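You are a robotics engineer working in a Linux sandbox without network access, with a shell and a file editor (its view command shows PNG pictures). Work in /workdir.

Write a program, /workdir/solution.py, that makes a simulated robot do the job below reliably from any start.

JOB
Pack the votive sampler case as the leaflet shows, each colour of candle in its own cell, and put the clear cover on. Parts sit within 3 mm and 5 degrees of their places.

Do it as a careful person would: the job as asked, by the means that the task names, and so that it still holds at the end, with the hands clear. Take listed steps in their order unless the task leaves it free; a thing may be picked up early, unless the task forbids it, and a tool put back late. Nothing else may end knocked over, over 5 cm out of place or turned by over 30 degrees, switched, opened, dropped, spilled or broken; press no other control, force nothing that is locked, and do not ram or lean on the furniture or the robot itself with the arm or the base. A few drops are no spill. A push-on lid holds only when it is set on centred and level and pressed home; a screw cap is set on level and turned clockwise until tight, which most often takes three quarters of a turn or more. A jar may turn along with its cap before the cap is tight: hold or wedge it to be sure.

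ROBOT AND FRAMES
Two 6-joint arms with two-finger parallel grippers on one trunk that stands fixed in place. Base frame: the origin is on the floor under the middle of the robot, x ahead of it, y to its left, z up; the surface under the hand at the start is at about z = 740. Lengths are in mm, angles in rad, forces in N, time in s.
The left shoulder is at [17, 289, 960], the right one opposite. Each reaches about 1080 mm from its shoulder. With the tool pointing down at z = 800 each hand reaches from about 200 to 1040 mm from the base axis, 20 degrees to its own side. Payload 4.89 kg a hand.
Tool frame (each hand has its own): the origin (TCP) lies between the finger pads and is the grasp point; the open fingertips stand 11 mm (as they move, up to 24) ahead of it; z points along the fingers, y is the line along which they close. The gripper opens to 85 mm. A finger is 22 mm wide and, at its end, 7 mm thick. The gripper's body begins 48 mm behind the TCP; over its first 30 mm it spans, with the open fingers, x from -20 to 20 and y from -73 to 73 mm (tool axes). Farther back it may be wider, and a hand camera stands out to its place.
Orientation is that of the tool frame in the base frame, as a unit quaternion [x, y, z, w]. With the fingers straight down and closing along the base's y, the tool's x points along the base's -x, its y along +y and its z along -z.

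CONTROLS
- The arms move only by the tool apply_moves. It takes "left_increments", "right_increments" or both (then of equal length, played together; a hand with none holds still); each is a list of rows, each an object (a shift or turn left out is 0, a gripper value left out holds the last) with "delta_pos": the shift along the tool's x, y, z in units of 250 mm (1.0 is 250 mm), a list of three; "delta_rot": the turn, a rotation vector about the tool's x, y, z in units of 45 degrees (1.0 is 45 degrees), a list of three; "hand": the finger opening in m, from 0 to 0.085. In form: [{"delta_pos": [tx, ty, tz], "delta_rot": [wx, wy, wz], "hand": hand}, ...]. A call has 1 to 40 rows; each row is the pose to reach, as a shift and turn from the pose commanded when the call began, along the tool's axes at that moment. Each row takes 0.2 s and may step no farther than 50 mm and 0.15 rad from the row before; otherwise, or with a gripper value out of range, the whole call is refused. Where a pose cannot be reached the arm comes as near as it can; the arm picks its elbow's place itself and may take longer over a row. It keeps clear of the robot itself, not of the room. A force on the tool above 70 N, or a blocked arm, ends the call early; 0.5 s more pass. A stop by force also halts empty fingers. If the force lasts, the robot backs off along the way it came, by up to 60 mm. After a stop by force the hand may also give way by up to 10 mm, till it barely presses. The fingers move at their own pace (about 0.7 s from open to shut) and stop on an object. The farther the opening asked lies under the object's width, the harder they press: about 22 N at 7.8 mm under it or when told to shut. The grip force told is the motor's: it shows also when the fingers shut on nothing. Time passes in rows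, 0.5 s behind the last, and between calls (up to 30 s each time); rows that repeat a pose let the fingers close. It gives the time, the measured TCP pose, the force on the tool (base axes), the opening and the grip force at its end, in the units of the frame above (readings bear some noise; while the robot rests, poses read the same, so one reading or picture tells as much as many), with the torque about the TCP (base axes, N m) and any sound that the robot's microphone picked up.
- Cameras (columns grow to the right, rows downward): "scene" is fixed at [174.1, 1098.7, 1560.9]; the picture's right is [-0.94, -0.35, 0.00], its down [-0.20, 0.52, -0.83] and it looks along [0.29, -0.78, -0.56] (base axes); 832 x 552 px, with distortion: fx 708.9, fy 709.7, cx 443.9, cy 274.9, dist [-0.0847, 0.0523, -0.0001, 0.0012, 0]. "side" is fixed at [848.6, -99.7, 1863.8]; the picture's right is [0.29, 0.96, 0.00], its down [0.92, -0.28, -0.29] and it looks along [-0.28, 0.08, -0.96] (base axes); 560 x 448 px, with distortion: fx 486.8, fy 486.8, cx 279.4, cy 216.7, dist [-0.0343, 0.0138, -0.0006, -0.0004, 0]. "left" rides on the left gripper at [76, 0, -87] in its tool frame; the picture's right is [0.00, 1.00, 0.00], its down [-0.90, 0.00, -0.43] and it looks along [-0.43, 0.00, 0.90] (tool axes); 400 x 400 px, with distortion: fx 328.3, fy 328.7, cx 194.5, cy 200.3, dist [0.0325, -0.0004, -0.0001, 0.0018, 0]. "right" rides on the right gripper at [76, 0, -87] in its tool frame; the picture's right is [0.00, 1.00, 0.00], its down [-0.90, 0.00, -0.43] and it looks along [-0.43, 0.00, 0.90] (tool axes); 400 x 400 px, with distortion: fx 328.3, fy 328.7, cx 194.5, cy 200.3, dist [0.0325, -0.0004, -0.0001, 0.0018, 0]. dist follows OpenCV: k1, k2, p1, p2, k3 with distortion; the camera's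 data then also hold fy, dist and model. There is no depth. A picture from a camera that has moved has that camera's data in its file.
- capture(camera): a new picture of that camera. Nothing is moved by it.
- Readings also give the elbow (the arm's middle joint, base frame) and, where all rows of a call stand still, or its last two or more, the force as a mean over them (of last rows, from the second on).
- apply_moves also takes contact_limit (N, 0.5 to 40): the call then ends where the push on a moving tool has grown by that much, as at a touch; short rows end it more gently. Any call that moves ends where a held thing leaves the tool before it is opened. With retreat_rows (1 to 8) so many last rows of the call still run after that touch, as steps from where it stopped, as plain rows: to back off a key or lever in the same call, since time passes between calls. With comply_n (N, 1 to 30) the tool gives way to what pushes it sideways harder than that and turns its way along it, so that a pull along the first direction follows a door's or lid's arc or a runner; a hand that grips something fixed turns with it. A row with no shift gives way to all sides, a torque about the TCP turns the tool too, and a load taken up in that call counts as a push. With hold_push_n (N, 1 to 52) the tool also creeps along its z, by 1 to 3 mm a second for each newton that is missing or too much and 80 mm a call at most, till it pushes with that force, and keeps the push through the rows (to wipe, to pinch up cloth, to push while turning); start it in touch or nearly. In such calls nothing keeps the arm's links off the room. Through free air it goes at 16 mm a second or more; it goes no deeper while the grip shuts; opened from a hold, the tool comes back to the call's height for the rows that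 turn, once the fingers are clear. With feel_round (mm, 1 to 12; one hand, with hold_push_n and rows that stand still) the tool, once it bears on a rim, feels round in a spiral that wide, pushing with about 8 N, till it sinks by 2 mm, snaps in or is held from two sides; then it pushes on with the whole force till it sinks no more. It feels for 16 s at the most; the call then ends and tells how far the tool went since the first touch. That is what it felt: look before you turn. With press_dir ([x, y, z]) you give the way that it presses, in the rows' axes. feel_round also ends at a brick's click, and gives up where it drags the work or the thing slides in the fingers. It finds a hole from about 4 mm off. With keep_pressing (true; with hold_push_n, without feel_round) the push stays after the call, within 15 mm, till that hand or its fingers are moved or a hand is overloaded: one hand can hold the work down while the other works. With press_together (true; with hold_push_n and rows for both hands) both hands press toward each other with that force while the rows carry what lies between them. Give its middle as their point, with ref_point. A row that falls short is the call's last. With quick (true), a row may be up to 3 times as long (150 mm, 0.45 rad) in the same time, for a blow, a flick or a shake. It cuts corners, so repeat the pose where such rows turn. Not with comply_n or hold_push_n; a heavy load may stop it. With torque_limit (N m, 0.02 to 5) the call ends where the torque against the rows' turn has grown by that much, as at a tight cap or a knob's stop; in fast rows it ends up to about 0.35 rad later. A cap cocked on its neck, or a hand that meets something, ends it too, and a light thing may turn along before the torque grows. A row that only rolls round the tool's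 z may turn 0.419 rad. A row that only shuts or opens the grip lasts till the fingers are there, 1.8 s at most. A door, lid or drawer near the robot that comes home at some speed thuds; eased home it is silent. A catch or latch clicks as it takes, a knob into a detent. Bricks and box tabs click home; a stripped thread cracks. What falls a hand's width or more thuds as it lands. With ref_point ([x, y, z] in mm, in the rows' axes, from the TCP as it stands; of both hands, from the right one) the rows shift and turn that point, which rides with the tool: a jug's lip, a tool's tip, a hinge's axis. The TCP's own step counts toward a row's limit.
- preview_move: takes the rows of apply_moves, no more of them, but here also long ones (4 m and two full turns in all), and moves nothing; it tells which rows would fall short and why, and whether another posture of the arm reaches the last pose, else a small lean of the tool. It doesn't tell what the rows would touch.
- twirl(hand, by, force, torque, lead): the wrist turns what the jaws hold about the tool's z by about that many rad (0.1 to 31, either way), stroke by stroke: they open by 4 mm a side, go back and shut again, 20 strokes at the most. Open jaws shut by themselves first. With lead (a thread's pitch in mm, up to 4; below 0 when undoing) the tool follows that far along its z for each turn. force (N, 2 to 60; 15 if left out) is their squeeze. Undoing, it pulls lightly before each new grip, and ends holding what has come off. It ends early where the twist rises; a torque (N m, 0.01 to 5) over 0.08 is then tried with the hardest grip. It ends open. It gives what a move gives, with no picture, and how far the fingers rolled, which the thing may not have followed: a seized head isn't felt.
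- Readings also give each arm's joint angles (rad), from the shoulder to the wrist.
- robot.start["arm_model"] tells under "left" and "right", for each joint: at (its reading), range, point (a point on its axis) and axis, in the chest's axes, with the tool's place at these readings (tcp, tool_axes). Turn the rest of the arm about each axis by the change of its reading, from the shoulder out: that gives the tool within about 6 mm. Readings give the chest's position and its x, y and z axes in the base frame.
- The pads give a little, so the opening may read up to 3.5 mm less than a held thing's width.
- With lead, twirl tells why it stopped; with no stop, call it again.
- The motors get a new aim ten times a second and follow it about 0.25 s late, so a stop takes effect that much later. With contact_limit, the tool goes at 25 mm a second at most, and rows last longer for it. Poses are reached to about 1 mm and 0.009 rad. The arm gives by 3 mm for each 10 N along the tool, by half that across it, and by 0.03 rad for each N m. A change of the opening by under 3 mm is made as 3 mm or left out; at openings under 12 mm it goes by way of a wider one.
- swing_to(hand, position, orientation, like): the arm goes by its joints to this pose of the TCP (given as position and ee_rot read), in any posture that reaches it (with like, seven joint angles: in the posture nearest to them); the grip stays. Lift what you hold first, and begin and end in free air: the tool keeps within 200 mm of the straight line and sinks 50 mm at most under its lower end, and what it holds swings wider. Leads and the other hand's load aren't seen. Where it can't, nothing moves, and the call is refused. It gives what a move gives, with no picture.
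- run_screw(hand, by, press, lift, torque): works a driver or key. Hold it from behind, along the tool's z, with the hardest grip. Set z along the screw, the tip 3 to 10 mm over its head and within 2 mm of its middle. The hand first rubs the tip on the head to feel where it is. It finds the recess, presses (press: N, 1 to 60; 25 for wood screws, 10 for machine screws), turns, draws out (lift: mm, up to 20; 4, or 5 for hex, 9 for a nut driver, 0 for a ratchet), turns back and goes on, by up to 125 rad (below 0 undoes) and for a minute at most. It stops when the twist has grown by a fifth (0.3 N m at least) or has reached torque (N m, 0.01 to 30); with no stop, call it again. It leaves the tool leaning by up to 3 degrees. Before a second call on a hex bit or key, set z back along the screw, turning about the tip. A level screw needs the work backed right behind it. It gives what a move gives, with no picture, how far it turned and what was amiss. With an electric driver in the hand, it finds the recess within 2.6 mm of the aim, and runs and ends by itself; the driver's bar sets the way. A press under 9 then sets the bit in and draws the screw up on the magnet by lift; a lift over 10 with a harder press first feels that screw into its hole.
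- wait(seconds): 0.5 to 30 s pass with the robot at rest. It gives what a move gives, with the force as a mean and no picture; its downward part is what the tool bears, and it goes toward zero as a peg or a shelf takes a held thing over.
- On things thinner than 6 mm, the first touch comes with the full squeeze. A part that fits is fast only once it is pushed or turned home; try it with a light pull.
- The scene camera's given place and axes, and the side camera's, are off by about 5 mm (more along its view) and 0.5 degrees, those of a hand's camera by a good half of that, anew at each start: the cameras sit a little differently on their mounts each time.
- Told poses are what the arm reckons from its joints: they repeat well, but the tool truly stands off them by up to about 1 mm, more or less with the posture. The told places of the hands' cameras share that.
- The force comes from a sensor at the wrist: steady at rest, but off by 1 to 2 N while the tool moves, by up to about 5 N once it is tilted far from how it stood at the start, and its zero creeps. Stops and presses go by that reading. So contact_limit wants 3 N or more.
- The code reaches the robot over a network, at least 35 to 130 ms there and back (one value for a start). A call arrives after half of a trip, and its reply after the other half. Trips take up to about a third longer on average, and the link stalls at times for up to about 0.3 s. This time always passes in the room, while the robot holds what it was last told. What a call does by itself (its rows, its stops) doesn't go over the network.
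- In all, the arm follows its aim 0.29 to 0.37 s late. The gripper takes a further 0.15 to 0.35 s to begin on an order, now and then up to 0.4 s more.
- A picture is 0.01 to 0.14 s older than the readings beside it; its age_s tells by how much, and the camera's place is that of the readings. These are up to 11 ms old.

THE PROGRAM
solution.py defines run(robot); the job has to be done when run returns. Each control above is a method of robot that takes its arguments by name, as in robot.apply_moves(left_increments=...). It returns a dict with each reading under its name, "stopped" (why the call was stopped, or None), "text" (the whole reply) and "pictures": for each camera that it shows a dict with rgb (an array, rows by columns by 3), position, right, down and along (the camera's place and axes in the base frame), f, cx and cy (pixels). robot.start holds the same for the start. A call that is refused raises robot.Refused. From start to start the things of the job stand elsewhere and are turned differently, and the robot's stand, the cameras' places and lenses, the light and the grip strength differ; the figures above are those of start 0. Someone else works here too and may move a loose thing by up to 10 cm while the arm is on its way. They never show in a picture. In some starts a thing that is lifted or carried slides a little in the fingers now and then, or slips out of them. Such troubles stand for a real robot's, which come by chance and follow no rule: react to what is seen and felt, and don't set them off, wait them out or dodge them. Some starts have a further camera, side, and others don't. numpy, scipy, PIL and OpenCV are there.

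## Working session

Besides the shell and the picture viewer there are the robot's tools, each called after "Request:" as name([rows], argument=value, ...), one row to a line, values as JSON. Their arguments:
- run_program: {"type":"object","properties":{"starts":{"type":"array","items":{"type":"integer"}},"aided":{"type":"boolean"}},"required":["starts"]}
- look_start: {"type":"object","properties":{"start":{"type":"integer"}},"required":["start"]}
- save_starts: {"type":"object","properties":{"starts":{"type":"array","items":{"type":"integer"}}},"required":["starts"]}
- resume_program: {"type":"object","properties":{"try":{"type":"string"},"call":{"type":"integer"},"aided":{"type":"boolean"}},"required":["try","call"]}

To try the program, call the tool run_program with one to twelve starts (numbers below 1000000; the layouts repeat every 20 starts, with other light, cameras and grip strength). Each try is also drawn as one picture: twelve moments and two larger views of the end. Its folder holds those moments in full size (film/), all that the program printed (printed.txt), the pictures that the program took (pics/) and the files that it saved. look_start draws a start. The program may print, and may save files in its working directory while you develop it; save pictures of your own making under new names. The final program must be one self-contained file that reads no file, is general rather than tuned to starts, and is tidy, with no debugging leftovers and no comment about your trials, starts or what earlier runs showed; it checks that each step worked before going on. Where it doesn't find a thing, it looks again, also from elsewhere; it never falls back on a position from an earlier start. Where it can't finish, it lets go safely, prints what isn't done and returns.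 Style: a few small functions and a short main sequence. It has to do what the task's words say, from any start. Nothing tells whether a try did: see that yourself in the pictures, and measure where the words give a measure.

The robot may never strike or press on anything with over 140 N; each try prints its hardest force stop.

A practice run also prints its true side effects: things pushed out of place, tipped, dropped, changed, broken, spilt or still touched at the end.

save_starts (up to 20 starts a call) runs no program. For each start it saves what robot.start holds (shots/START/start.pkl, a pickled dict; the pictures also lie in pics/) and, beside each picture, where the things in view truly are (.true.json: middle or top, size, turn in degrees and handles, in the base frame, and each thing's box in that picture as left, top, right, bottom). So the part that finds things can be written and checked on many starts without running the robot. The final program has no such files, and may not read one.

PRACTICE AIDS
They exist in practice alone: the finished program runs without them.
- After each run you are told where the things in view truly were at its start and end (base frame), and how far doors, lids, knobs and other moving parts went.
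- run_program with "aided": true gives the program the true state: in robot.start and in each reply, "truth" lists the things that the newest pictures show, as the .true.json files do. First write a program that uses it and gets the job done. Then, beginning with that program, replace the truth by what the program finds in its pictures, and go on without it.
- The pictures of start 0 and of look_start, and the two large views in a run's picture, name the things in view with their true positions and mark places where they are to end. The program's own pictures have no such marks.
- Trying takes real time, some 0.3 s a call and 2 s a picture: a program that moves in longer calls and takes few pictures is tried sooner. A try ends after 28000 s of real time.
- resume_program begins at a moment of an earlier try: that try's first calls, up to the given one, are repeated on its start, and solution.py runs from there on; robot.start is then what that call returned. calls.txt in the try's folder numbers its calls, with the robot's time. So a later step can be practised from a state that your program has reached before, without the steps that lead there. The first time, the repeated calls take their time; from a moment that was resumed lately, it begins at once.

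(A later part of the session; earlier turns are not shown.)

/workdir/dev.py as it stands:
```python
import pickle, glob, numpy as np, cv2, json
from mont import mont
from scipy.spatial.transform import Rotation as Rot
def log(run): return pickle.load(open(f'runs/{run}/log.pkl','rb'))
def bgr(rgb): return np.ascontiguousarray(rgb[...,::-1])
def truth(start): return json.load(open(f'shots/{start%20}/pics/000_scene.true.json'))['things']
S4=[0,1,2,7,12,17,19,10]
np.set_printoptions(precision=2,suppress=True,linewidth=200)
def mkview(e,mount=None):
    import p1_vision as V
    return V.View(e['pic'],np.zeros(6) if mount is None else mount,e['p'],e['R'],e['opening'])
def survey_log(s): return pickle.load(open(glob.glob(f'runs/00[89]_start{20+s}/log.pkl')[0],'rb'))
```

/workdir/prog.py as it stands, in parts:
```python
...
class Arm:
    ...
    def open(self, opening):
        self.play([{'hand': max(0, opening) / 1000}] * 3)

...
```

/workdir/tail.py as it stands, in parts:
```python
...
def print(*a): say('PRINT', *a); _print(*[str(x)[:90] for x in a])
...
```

View /workdir/v/a.png

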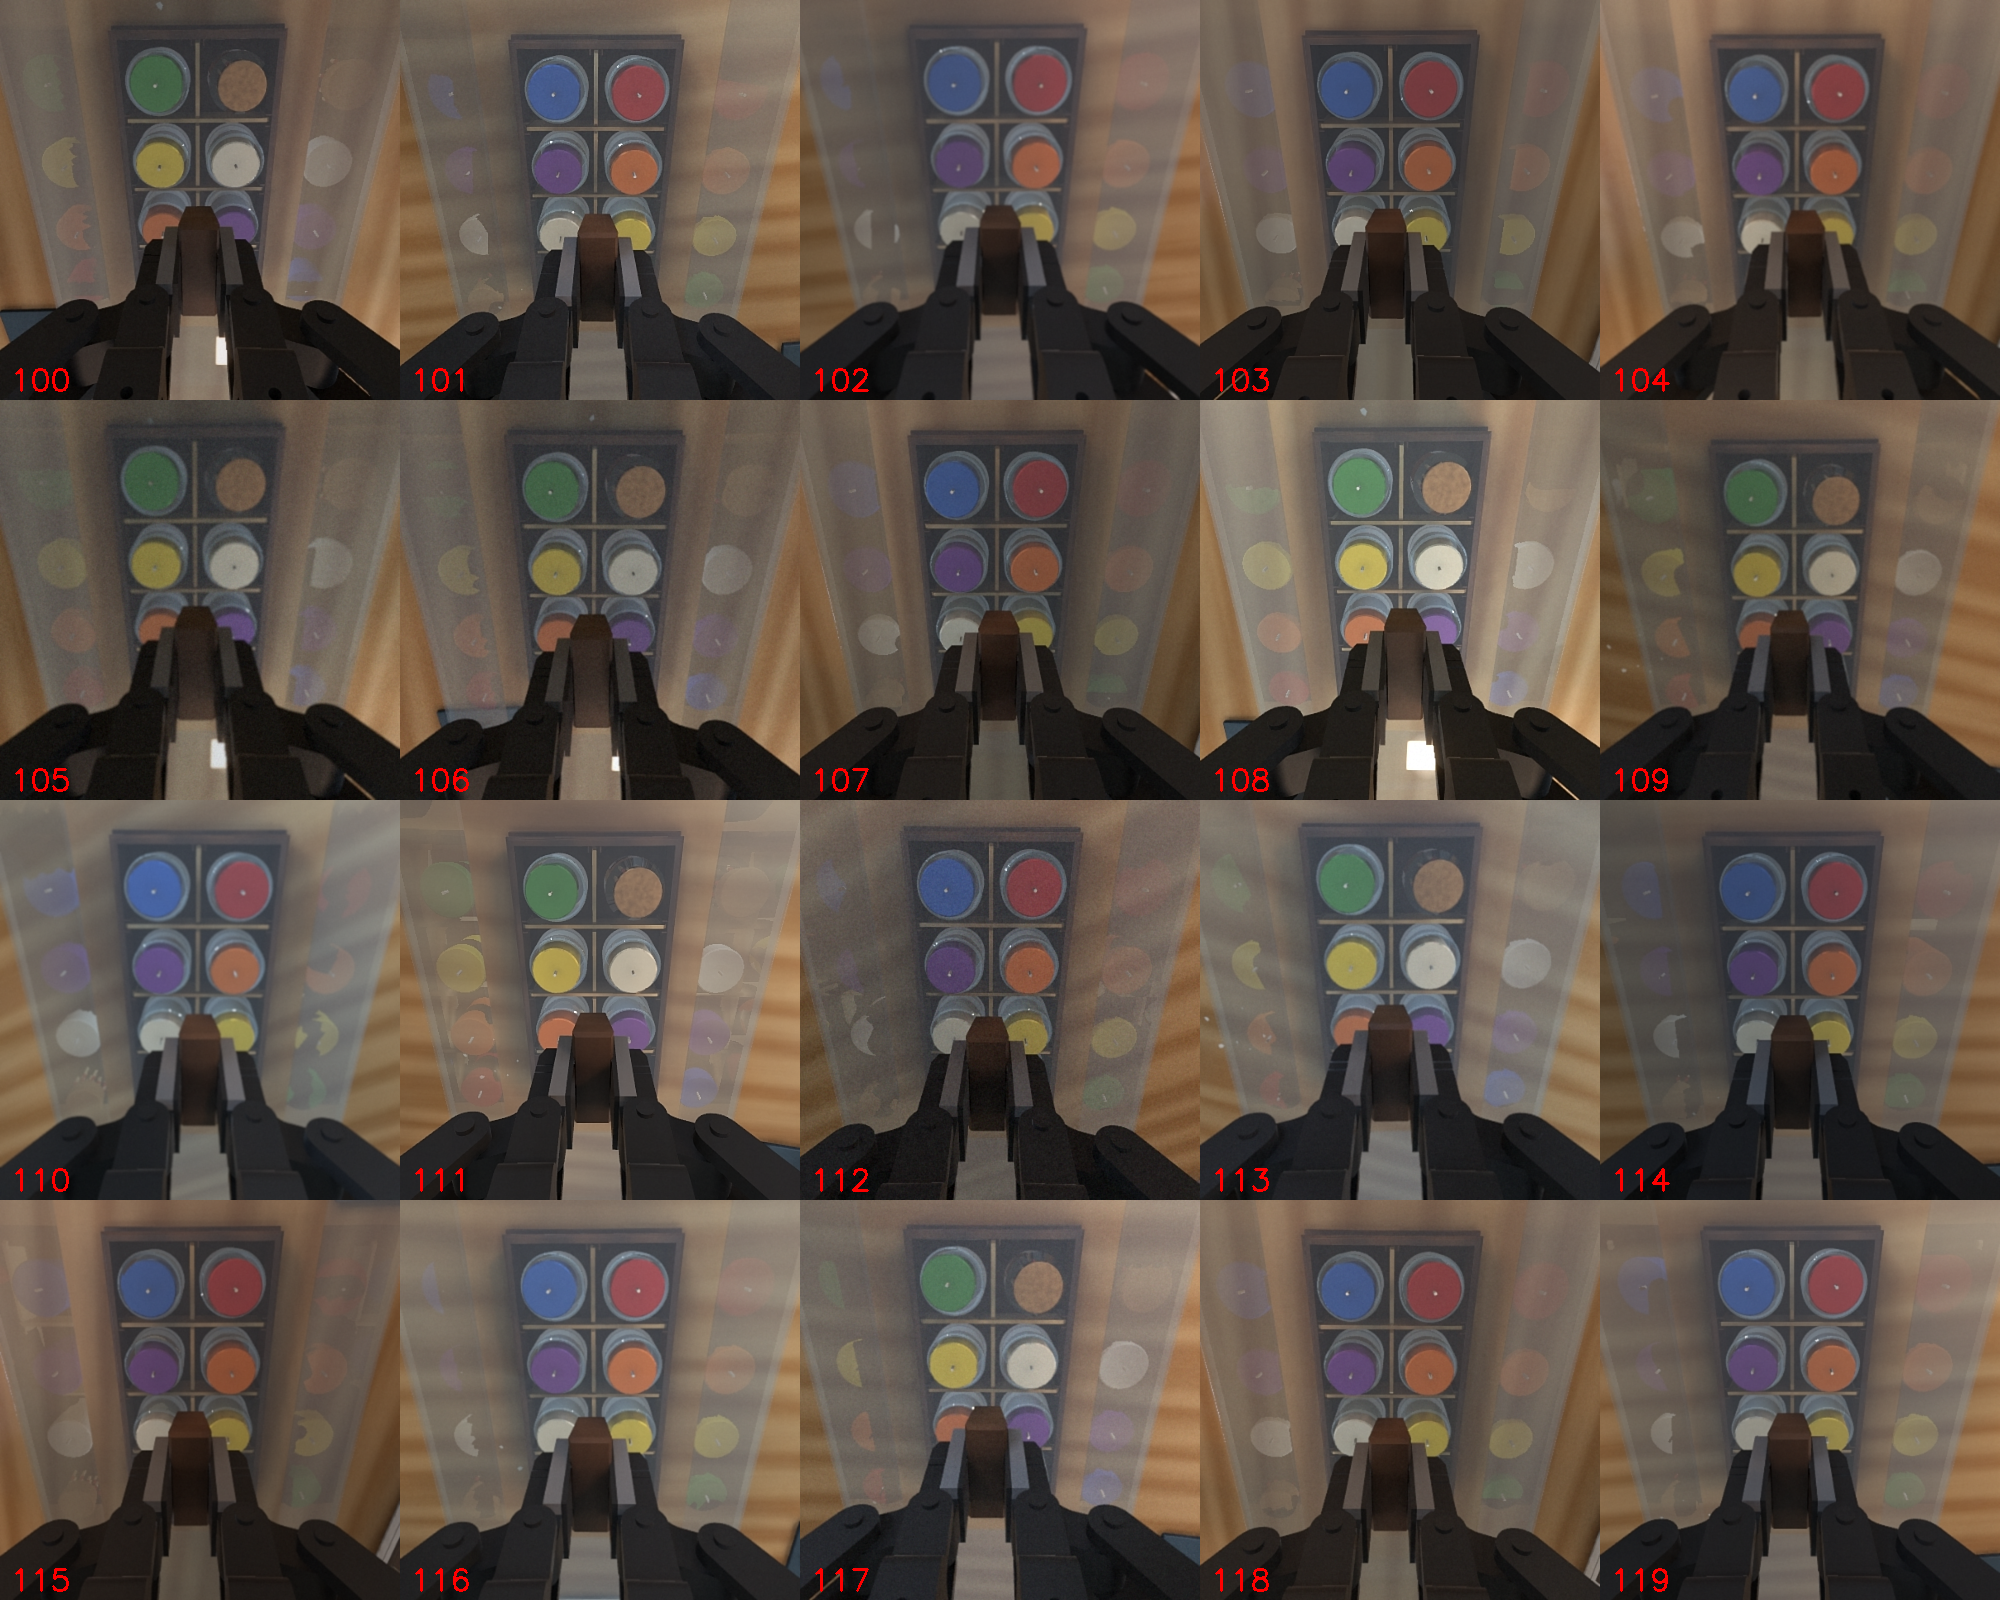

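View /workdir/v/b.png

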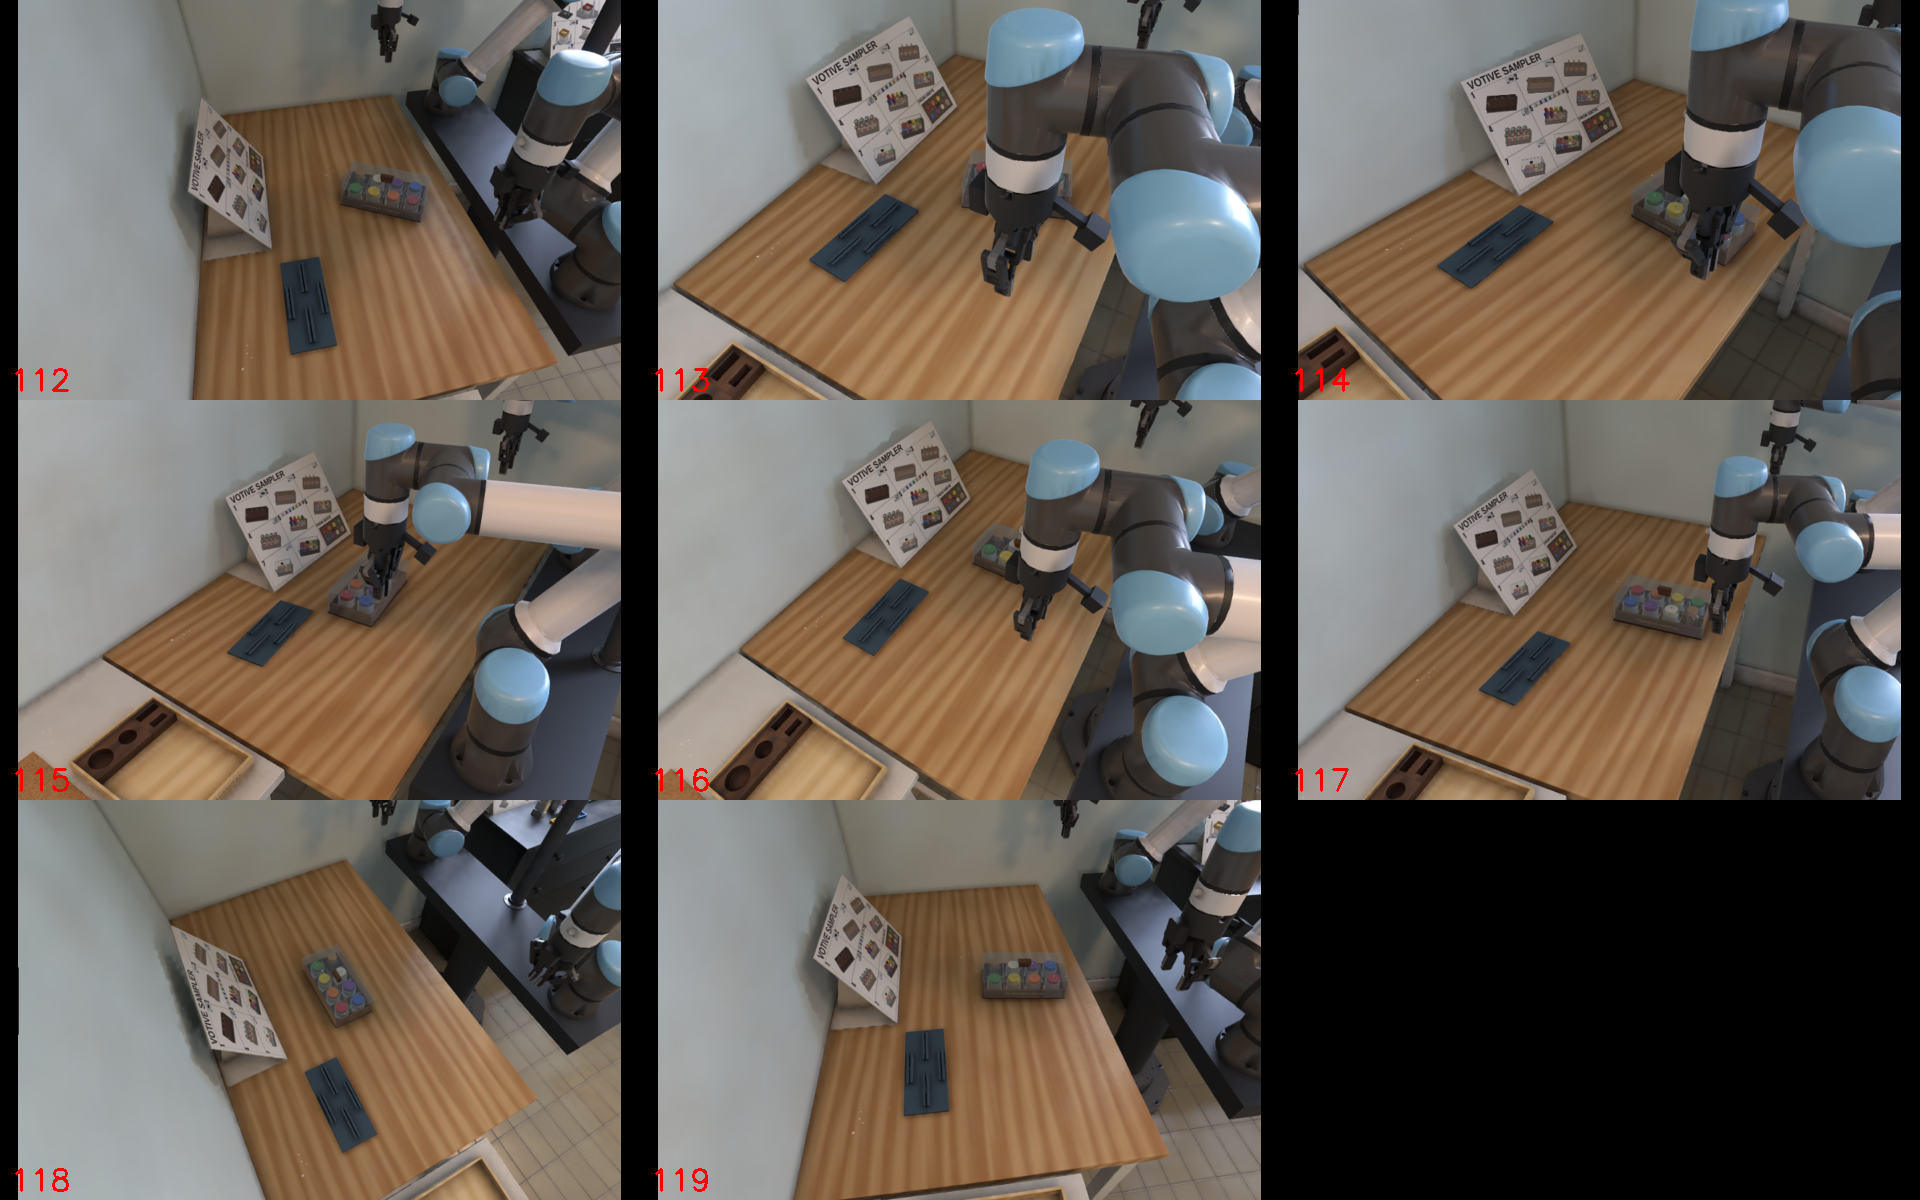

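```bash
cd /workdir; cat > meas.py <<'E'
import numpy as np
# true end positions from the reply of batch 034: case, long divider, 3 short dividers, then glass/candle alternating
R={112:((429,-16,151),[(429,-16,-29),(481,-45,61),(378,12,-119),(429,-16,61)],[(470,-5),(366,52),(521,-33),(418,24),(338,2),(470,-5),(390,-27),(521,-33),(366,53),(338,1),(441,-56)]),
113:((514,-73,-162),[(514,-73,18),(458,-91,108),(515,-73,-72),(571,-55,108)],[(607,-73),(608,-73),(476,-54),(551,-92),(494,-110),(494,-111),(551,-92),(439,-128),(438,-128),(589,-18),(533,-36)]),
114:((552,-9,-3),[(552,-9,-3),(611,-12,87),(493,-6,-93),(552,-9,87)],[(465,25),(465,25),(520,-36),(525,22),(582,19),(583,19),(524,23),(642,15),(462,-33),(462,-34),(641,17)]),
115:((557,22,-85),[(557,21,-85),(562,-37,-175),(552,80,5),(557,21,5)],[(578,113),(579,111),(584,54),(584,52),(524,48),(588,-6),(531,-12),(593,-64),(520,107),(521,106),(593,-64)]),
116:((539,-34,-1),[(539,-34,-1),(598,-36,89),(480,-33,89),(539,-34,89)],[(569,-5),(451,-3),(628,-6),(510,-5),(451,-2),(569,-5),(509,-3),(628,-6),(508,-63),(450,-62),(450,-60)]),
117:((551,0,1),[(551,0,-179),(492,-2,91),(610,1,91),(551,-1,91)],[(522,-30),(640,-28),(640,-26),(581,-29),(521,28),(522,-31),(639,32),(463,-33),(581,-28),(639,31),(463,-31)]),
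118:((701,10,-90),[(702,10,90),(702,-49,-180),(701,69,-180),(701,10,-180)],[(730,-78),(730,99),(730,40),(731,39),(671,40),(732,-20),(673,-20),(731,-78),(672,99),(672,98),(730,-19)]),
119:((557,40,-7),[(558,40,173),(616,32,83),(499,48,-97),(557,40,83)],[(474,81),(473,81),(467,23),(531,73),(649,58),(591,65),(591,66),(649,58),(532,73),(466,22),(523,16)])}
cells=np.array([(x,y) for y in (29.5,-29.5) for x in (-88.5,-29.5,29.5,88.5)])
for s,(c,d,r) in R.items():
    a=np.radians(c[2]); M=np.array([[np.cos(a),-np.sin(a)],[np.sin(a),np.cos(a)]])
    L=(np.array(r)-c[:2])@M; D=np.linalg.norm(L[:,None]-cells,axis=2)
    dl=(np.array(d)[:,:2]-c[:2])@M; de=np.linalg.norm(dl[:,None]-np.array([(-59,0),(0,0),(59,0)]),axis=2).min(1)
    da=(np.array(d)[:,2]-c[2]+45)%90-45
    print(s,'round max %.1f'%D.min(1).max(),'div max %.1f mm %d deg'%(de.max(),abs(da).max()),'candle cells',D.argmin(1)[1::2])
E
python3 meas.py; ls shots | head -30; ls shots/0 shots/0/pics 2>/dev/null; python3 -c "
import json,glob
f=sorted(glob.glob('shots/*/pics/*scene.true.json'))[0];print(f);print(json.dumps(json.load(open(f)))[:1500])"
```

```text
112 round max 1.2 div max 0.9 mm 0 deg candle cells [7 6 5 4 3]
113 round max 1.3 div max 1.0 mm 0 deg candle cells [0 1 2 3 4]
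114 round max 1.5 div max 0.1 mm 0 deg candle cells [0 1 2 3 4]
115 round max 2.2 div max 1.0 mm 0 deg candle cells [0 1 2 3 4]
116 round max 2.0 div max 1.0 mm 0 deg candle cells [0 1 2 3 4]
117 round max 2.0 div max 1.0 mm 0 deg candle cells [7 6 5 4 3]
118 round max 1.6 div max 1.0 mm 0 deg candle cells [0 1 2 3 4]
119 round max 2.1 div max 1.0 mm 0 deg candle cells [0 1 2 3 4]
0
1
10
11
12
13
14
15
16
17
18
19
2
3
4
5
6
7
8
9
shots/0:
pics
start.pkl

shots/0/pics:
000_left.json
000_left.png
000_left.true.json
000_right.json
000_right.png
000_right.true.json
000_scene.json
000_scene.png
000_scene.true.json
000_side.json
000_side.png
000_side.true.json
shots/0/pics/000_scene.true.json
{"time_s": 0.0, "things": [{"name": "sampler case", "centre": [609.0, -27.0, 757.0], "size": [253.0, 135.0, 34.0], "yaw": -90.0, "tilt": 0, "foot_top_z": [740.0, 774.0], "box": [386, 232, 492, 322]}, {"name": "long divider", "centre": [828.0, 263.0, 760.0], "size": [232.0, 3.0, 28.0], "yaw": -89.0, "tilt": 0, "foot_top_z": [746.0, 774.0], "box": [235, 290, 306, 375]}, {"name": "short divider", "centre": [787.0, 329.0, 760.0], "size": [114.0, 3.0, 28.0], "yaw": -89.0, "tilt": 0, "foot_top_z": [746.0, 774.0], "box": [253, 332, 291, 384]}, {"name": "short divider", "centre": [789.0, 197.0, 760.0], "size": [114.0, 3.0, 28.0], "yaw": -89.0, "tilt": 0, "foot_top_z": [746.0, 774.0], "box": [293, 293, 326, 338]}, {"name": "short divider", "centre": [748.0, 262.0, 760.0], "size": [114.0, 3.0, 28.0], "yaw": -89.0, "tilt": 0, "foot_top_z": [746.0, 774.0], "box": [294, 316, 328, 365]}, {"name": "votive glass", "centre": [400.0, -43.0, 760.0], "size": [46.0, 46.0, 40.0], "yaw": 168.0, "tilt": 0, "foot_top_z": [740.0, 780.0], "box": [531, 274, 556, 303]}, {"name": "votive candle", "centre": [617.0, -440.0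, 767.0], "size": [37.0, 37.0, 54.0], "yaw": 19.0, "tilt": 0, "foot_top_z": [740.0, 794.0], "box": [491, 173, 506, 196]}, {"name": "votive glass", "centre": [592.0, 465.0, 760.0], "size": [46.0, 46.0, 40.0], "yaw": 132.0, "tilt": 0, "foot_top_z": [740.0, 780.0], "box": [317, 422, 351, 462]}, {"name": "votive candle", "centre": [562.0, -333.0, 767.0], "size": [37.0, 37.0, 54.0], "yaw": 179.
```

View /workdir/runs/034_start117/film.png

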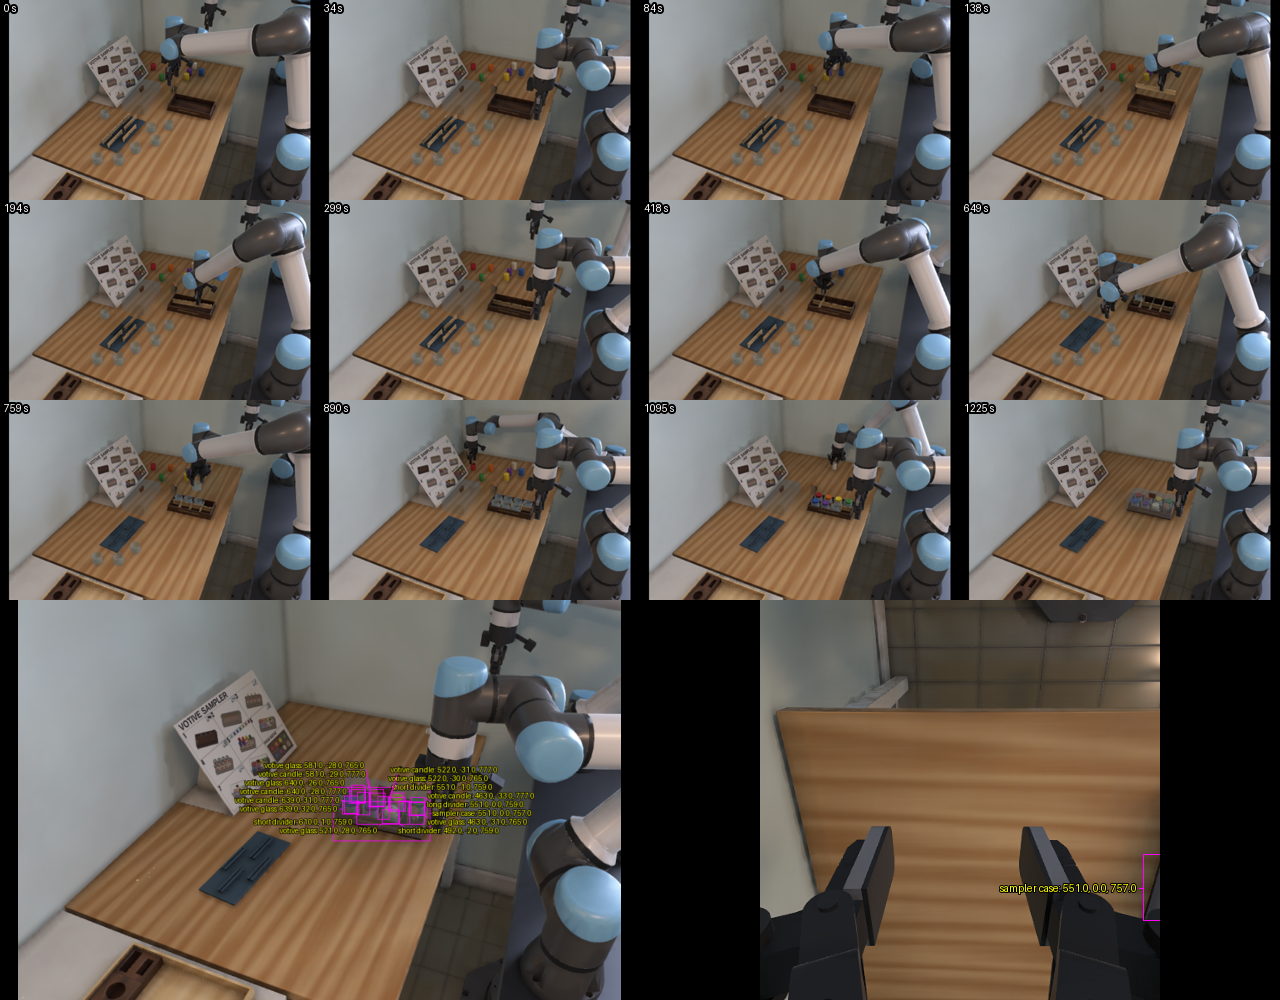

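```bash
cd /workdir; cat runs/034_start117/pics/$(ls runs/034_start117/pics | grep left.json | sed -n 5p); echo; rm -f v/a.png v/b.png; cat > t_sym.py <<'E'
import glob,json,cv2,numpy as np
def cam(f):
    j=json.load(open(f)); return j
def proj(j,P):
    R=np.array([j[k] for k in ('right','down','along')]); q=(P-np.array(j['position']))@R.T
    x,y=q[...,0]/q[...,2],q[...,1]/q[...,2]; k1,k2=j['dist'][:2]; r=x*x+y*y; g=1+k1*r+k2*r*r
    return np.stack([j['cx']+j['f']*x*g,j['cy']+j['fy']*y*g],-1).astype(np.float32),q[...,2]
rows=[]
for s,c in ((117,(551,-1,1)),(112,(428,-15,151)),(118,(701,10,-90)),(113,(513,-74,-162))):
    a=np.radians(c[2]); ex=np.array([np.cos(a),np.sin(a),0]); ey=np.array([-ex[1],ex[0],0]); ez=np.array([0,0,1.]); o=np.array([c[0],c[1],740.])
    fs=sorted([f for f in glob.glob(f'runs/034_start{s}/pics/*.json') if 'left' in f or 'right' in f])[:60]
    row=[]
    for n,t,dist,half in ((-ey,ex,62.5,130),(ey,-ex,62.5,130),(ex,ey,121.5,70),(-ex,-ey,121.5,70)):
        u,v=np.meshgrid(np.arange(-half,half,.5),np.arange(45,-10,-.5))
        P=o+n*dist+u[...,None]*t+v[...,None]*ez
        best=[]
        for f in fs:
            j=cam(f); uv,z=proj(j,P)
            ok=((uv>2)&(uv<398)).all(-1)&(z>10)&~((uv[...,1]>230)&((np.abs(uv[...,0]-200)>50)))
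            d=np.array(j['position'])-(o+n*dist+ez*17); D=np.linalg.norm(d)
            best.append((ok.mean()**4*max(0,d@n)/D**3,f,uv))
        best.sort(key=lambda b:-b[0])
        ims=[cv2.remap(cv2.imread(b[1].replace('.json','.png')),b[2],None,cv2.INTER_CUBIC) for b in best[:2]]
        im=np.clip(np.vstack(ims)*2.2,0,255).astype(np.uint8)
        row.append(np.pad(im,((3,3),(3,3),(0,0))))
    r=np.hstack(row); cv2.putText(r,str(s),(5,20),0,.7,(0,0,255),2); rows.append(r)
cv2.imwrite('v/a.png',np.vstack(rows))
E
python3 t_sym.py; ls v | head -50; cat t_leaf.py | head -30
```

```text
{"position": [443.5, 300.9, 1166.3], "right": [-0.0014, 1.0, 0.0006], "down": [0.9027, 0.001, 0.4303], "along": [0.4303, 0.0011, -0.9027], "f": 328.3, "cx": 194.5, "cy": 200.3, "fy": 328.7, "dist": [0.0325, -0.0004, -0.0001, 0.0018, 0], "model": "radial", "age_s": 0.035}
a.png
from dev import *
from p1_vision import *
from scipy.optimize import minimize
for s in (4,12,15):
    vs=[mkview(e) for e in survey_log(s) if e['tag']=='survey']
    def cost(x0,sl):
        Y,S=np.meshgrid(np.arange(-250,120,3.),np.arange(10,330,3.))
        P=np.dstack([x0+S*np.cos(sl),Y,745+S*np.sin(sl)]); A=[];W=[]
        for v in vs:
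            uv=v.project(P); g=cv2.GaussianBlur(v.tint[...,2],(0,0),1.5)-cv2.GaussianBlur(v.tint[...,2],(0,0),8); A.append(sample(g,uv)); W.append(sample(v.clear,uv)>.99)
        A=np.array(A)*np.array(W); return ((A.sum(0)**2).sum()-(A**2).sum())
    r=max((cost(x0,np.radians(a)),x0,a) for x0 in range(770,860,6) for a in range(30,70,4)); print(s,r)
```

View /workdir/v/a.png

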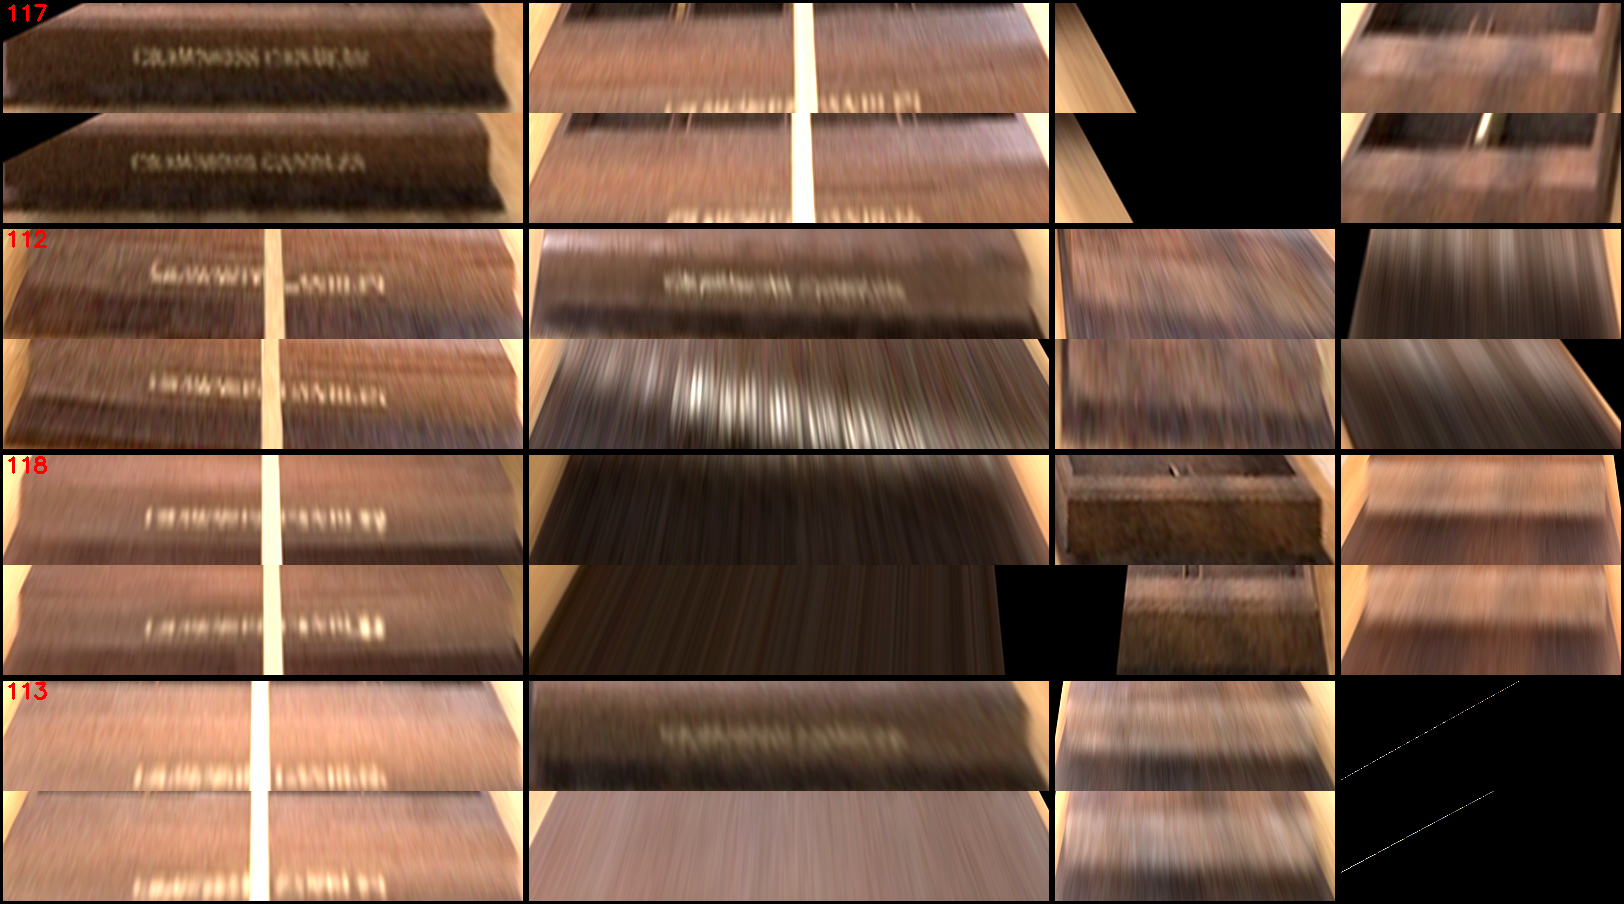

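```bash
cd /workdir; rm -f v/a.png; python3 - <<'E'
import glob,json,cv2,numpy as np
ims=[]
for s in range(100,120):
    d=glob.glob(f'runs/03[34]_start{s}')[0]
    best=[]
    for f in glob.glob(d+'/pics/*right.json'):
        j=json.load(open(f)); p=np.array(j['position'])
        best.append((np.linalg.norm(p-(544,-90,1167))+300*(1-j['right'][1]),f))
    im=cv2.imread(min(best)[1].replace('.json','.png'))
    im=cv2.resize(cv2.rotate(im,cv2.ROTATE_180)[0:330,30:400],None,fx=1.08,fy=1.08,interpolation=cv2.INTER_CUBIC)
    cv2.putText(im,str(s),(10,345),0,1,(0,0,255),2); ims.append(im)
cv2.imwrite('v/a.png',np.vstack([np.hstack(ims[i:i+5]) for i in range(0,20,5)]))
E
```

```text
(no output)
```

View /workdir/v/a.png

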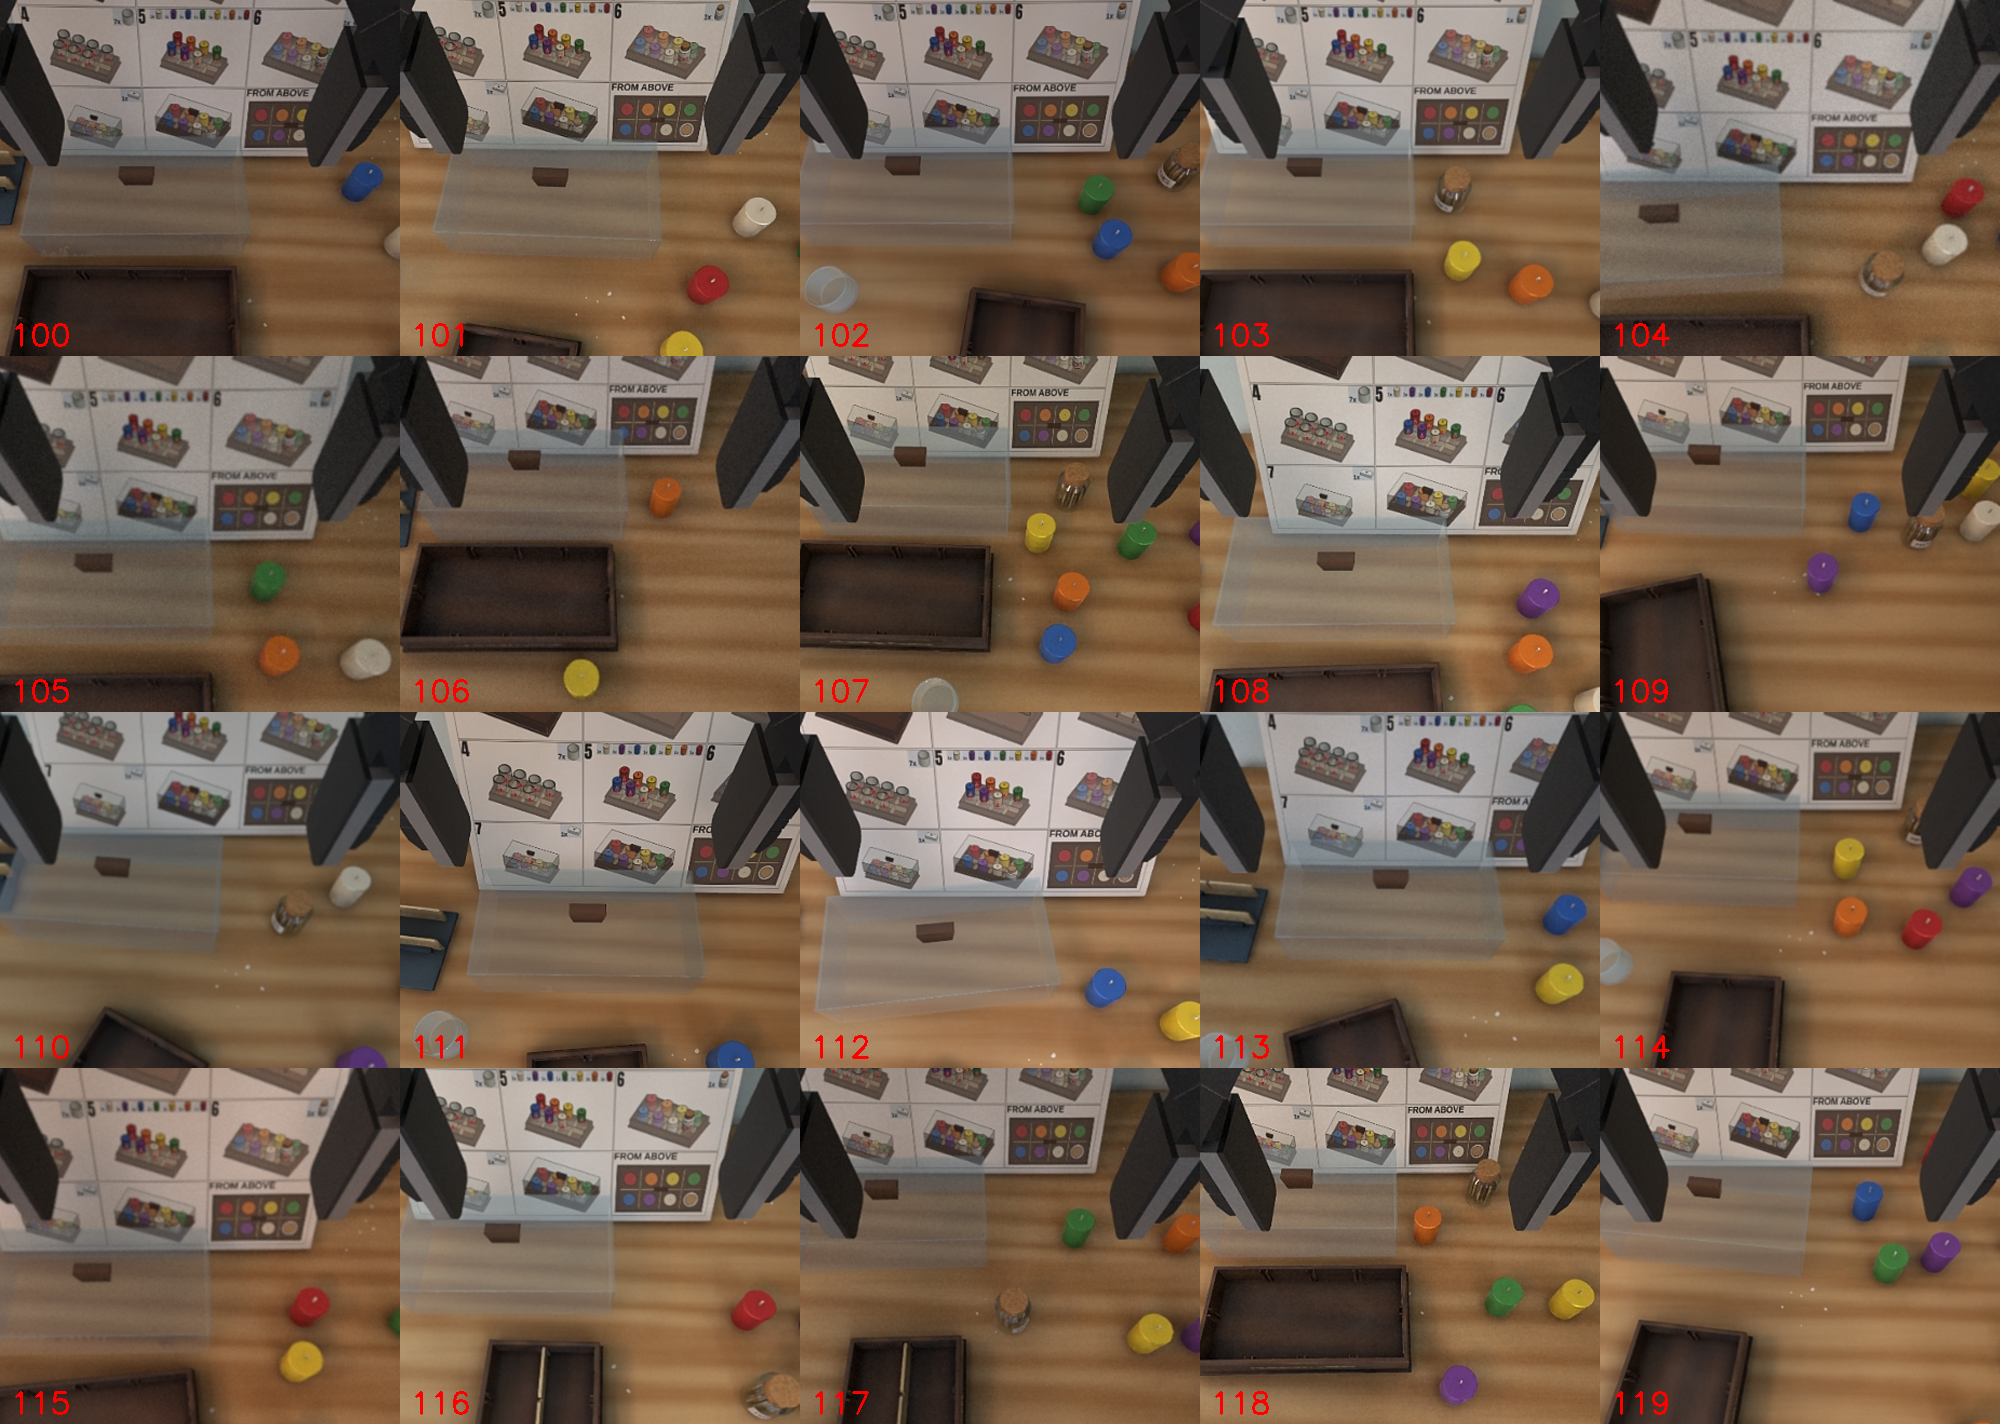

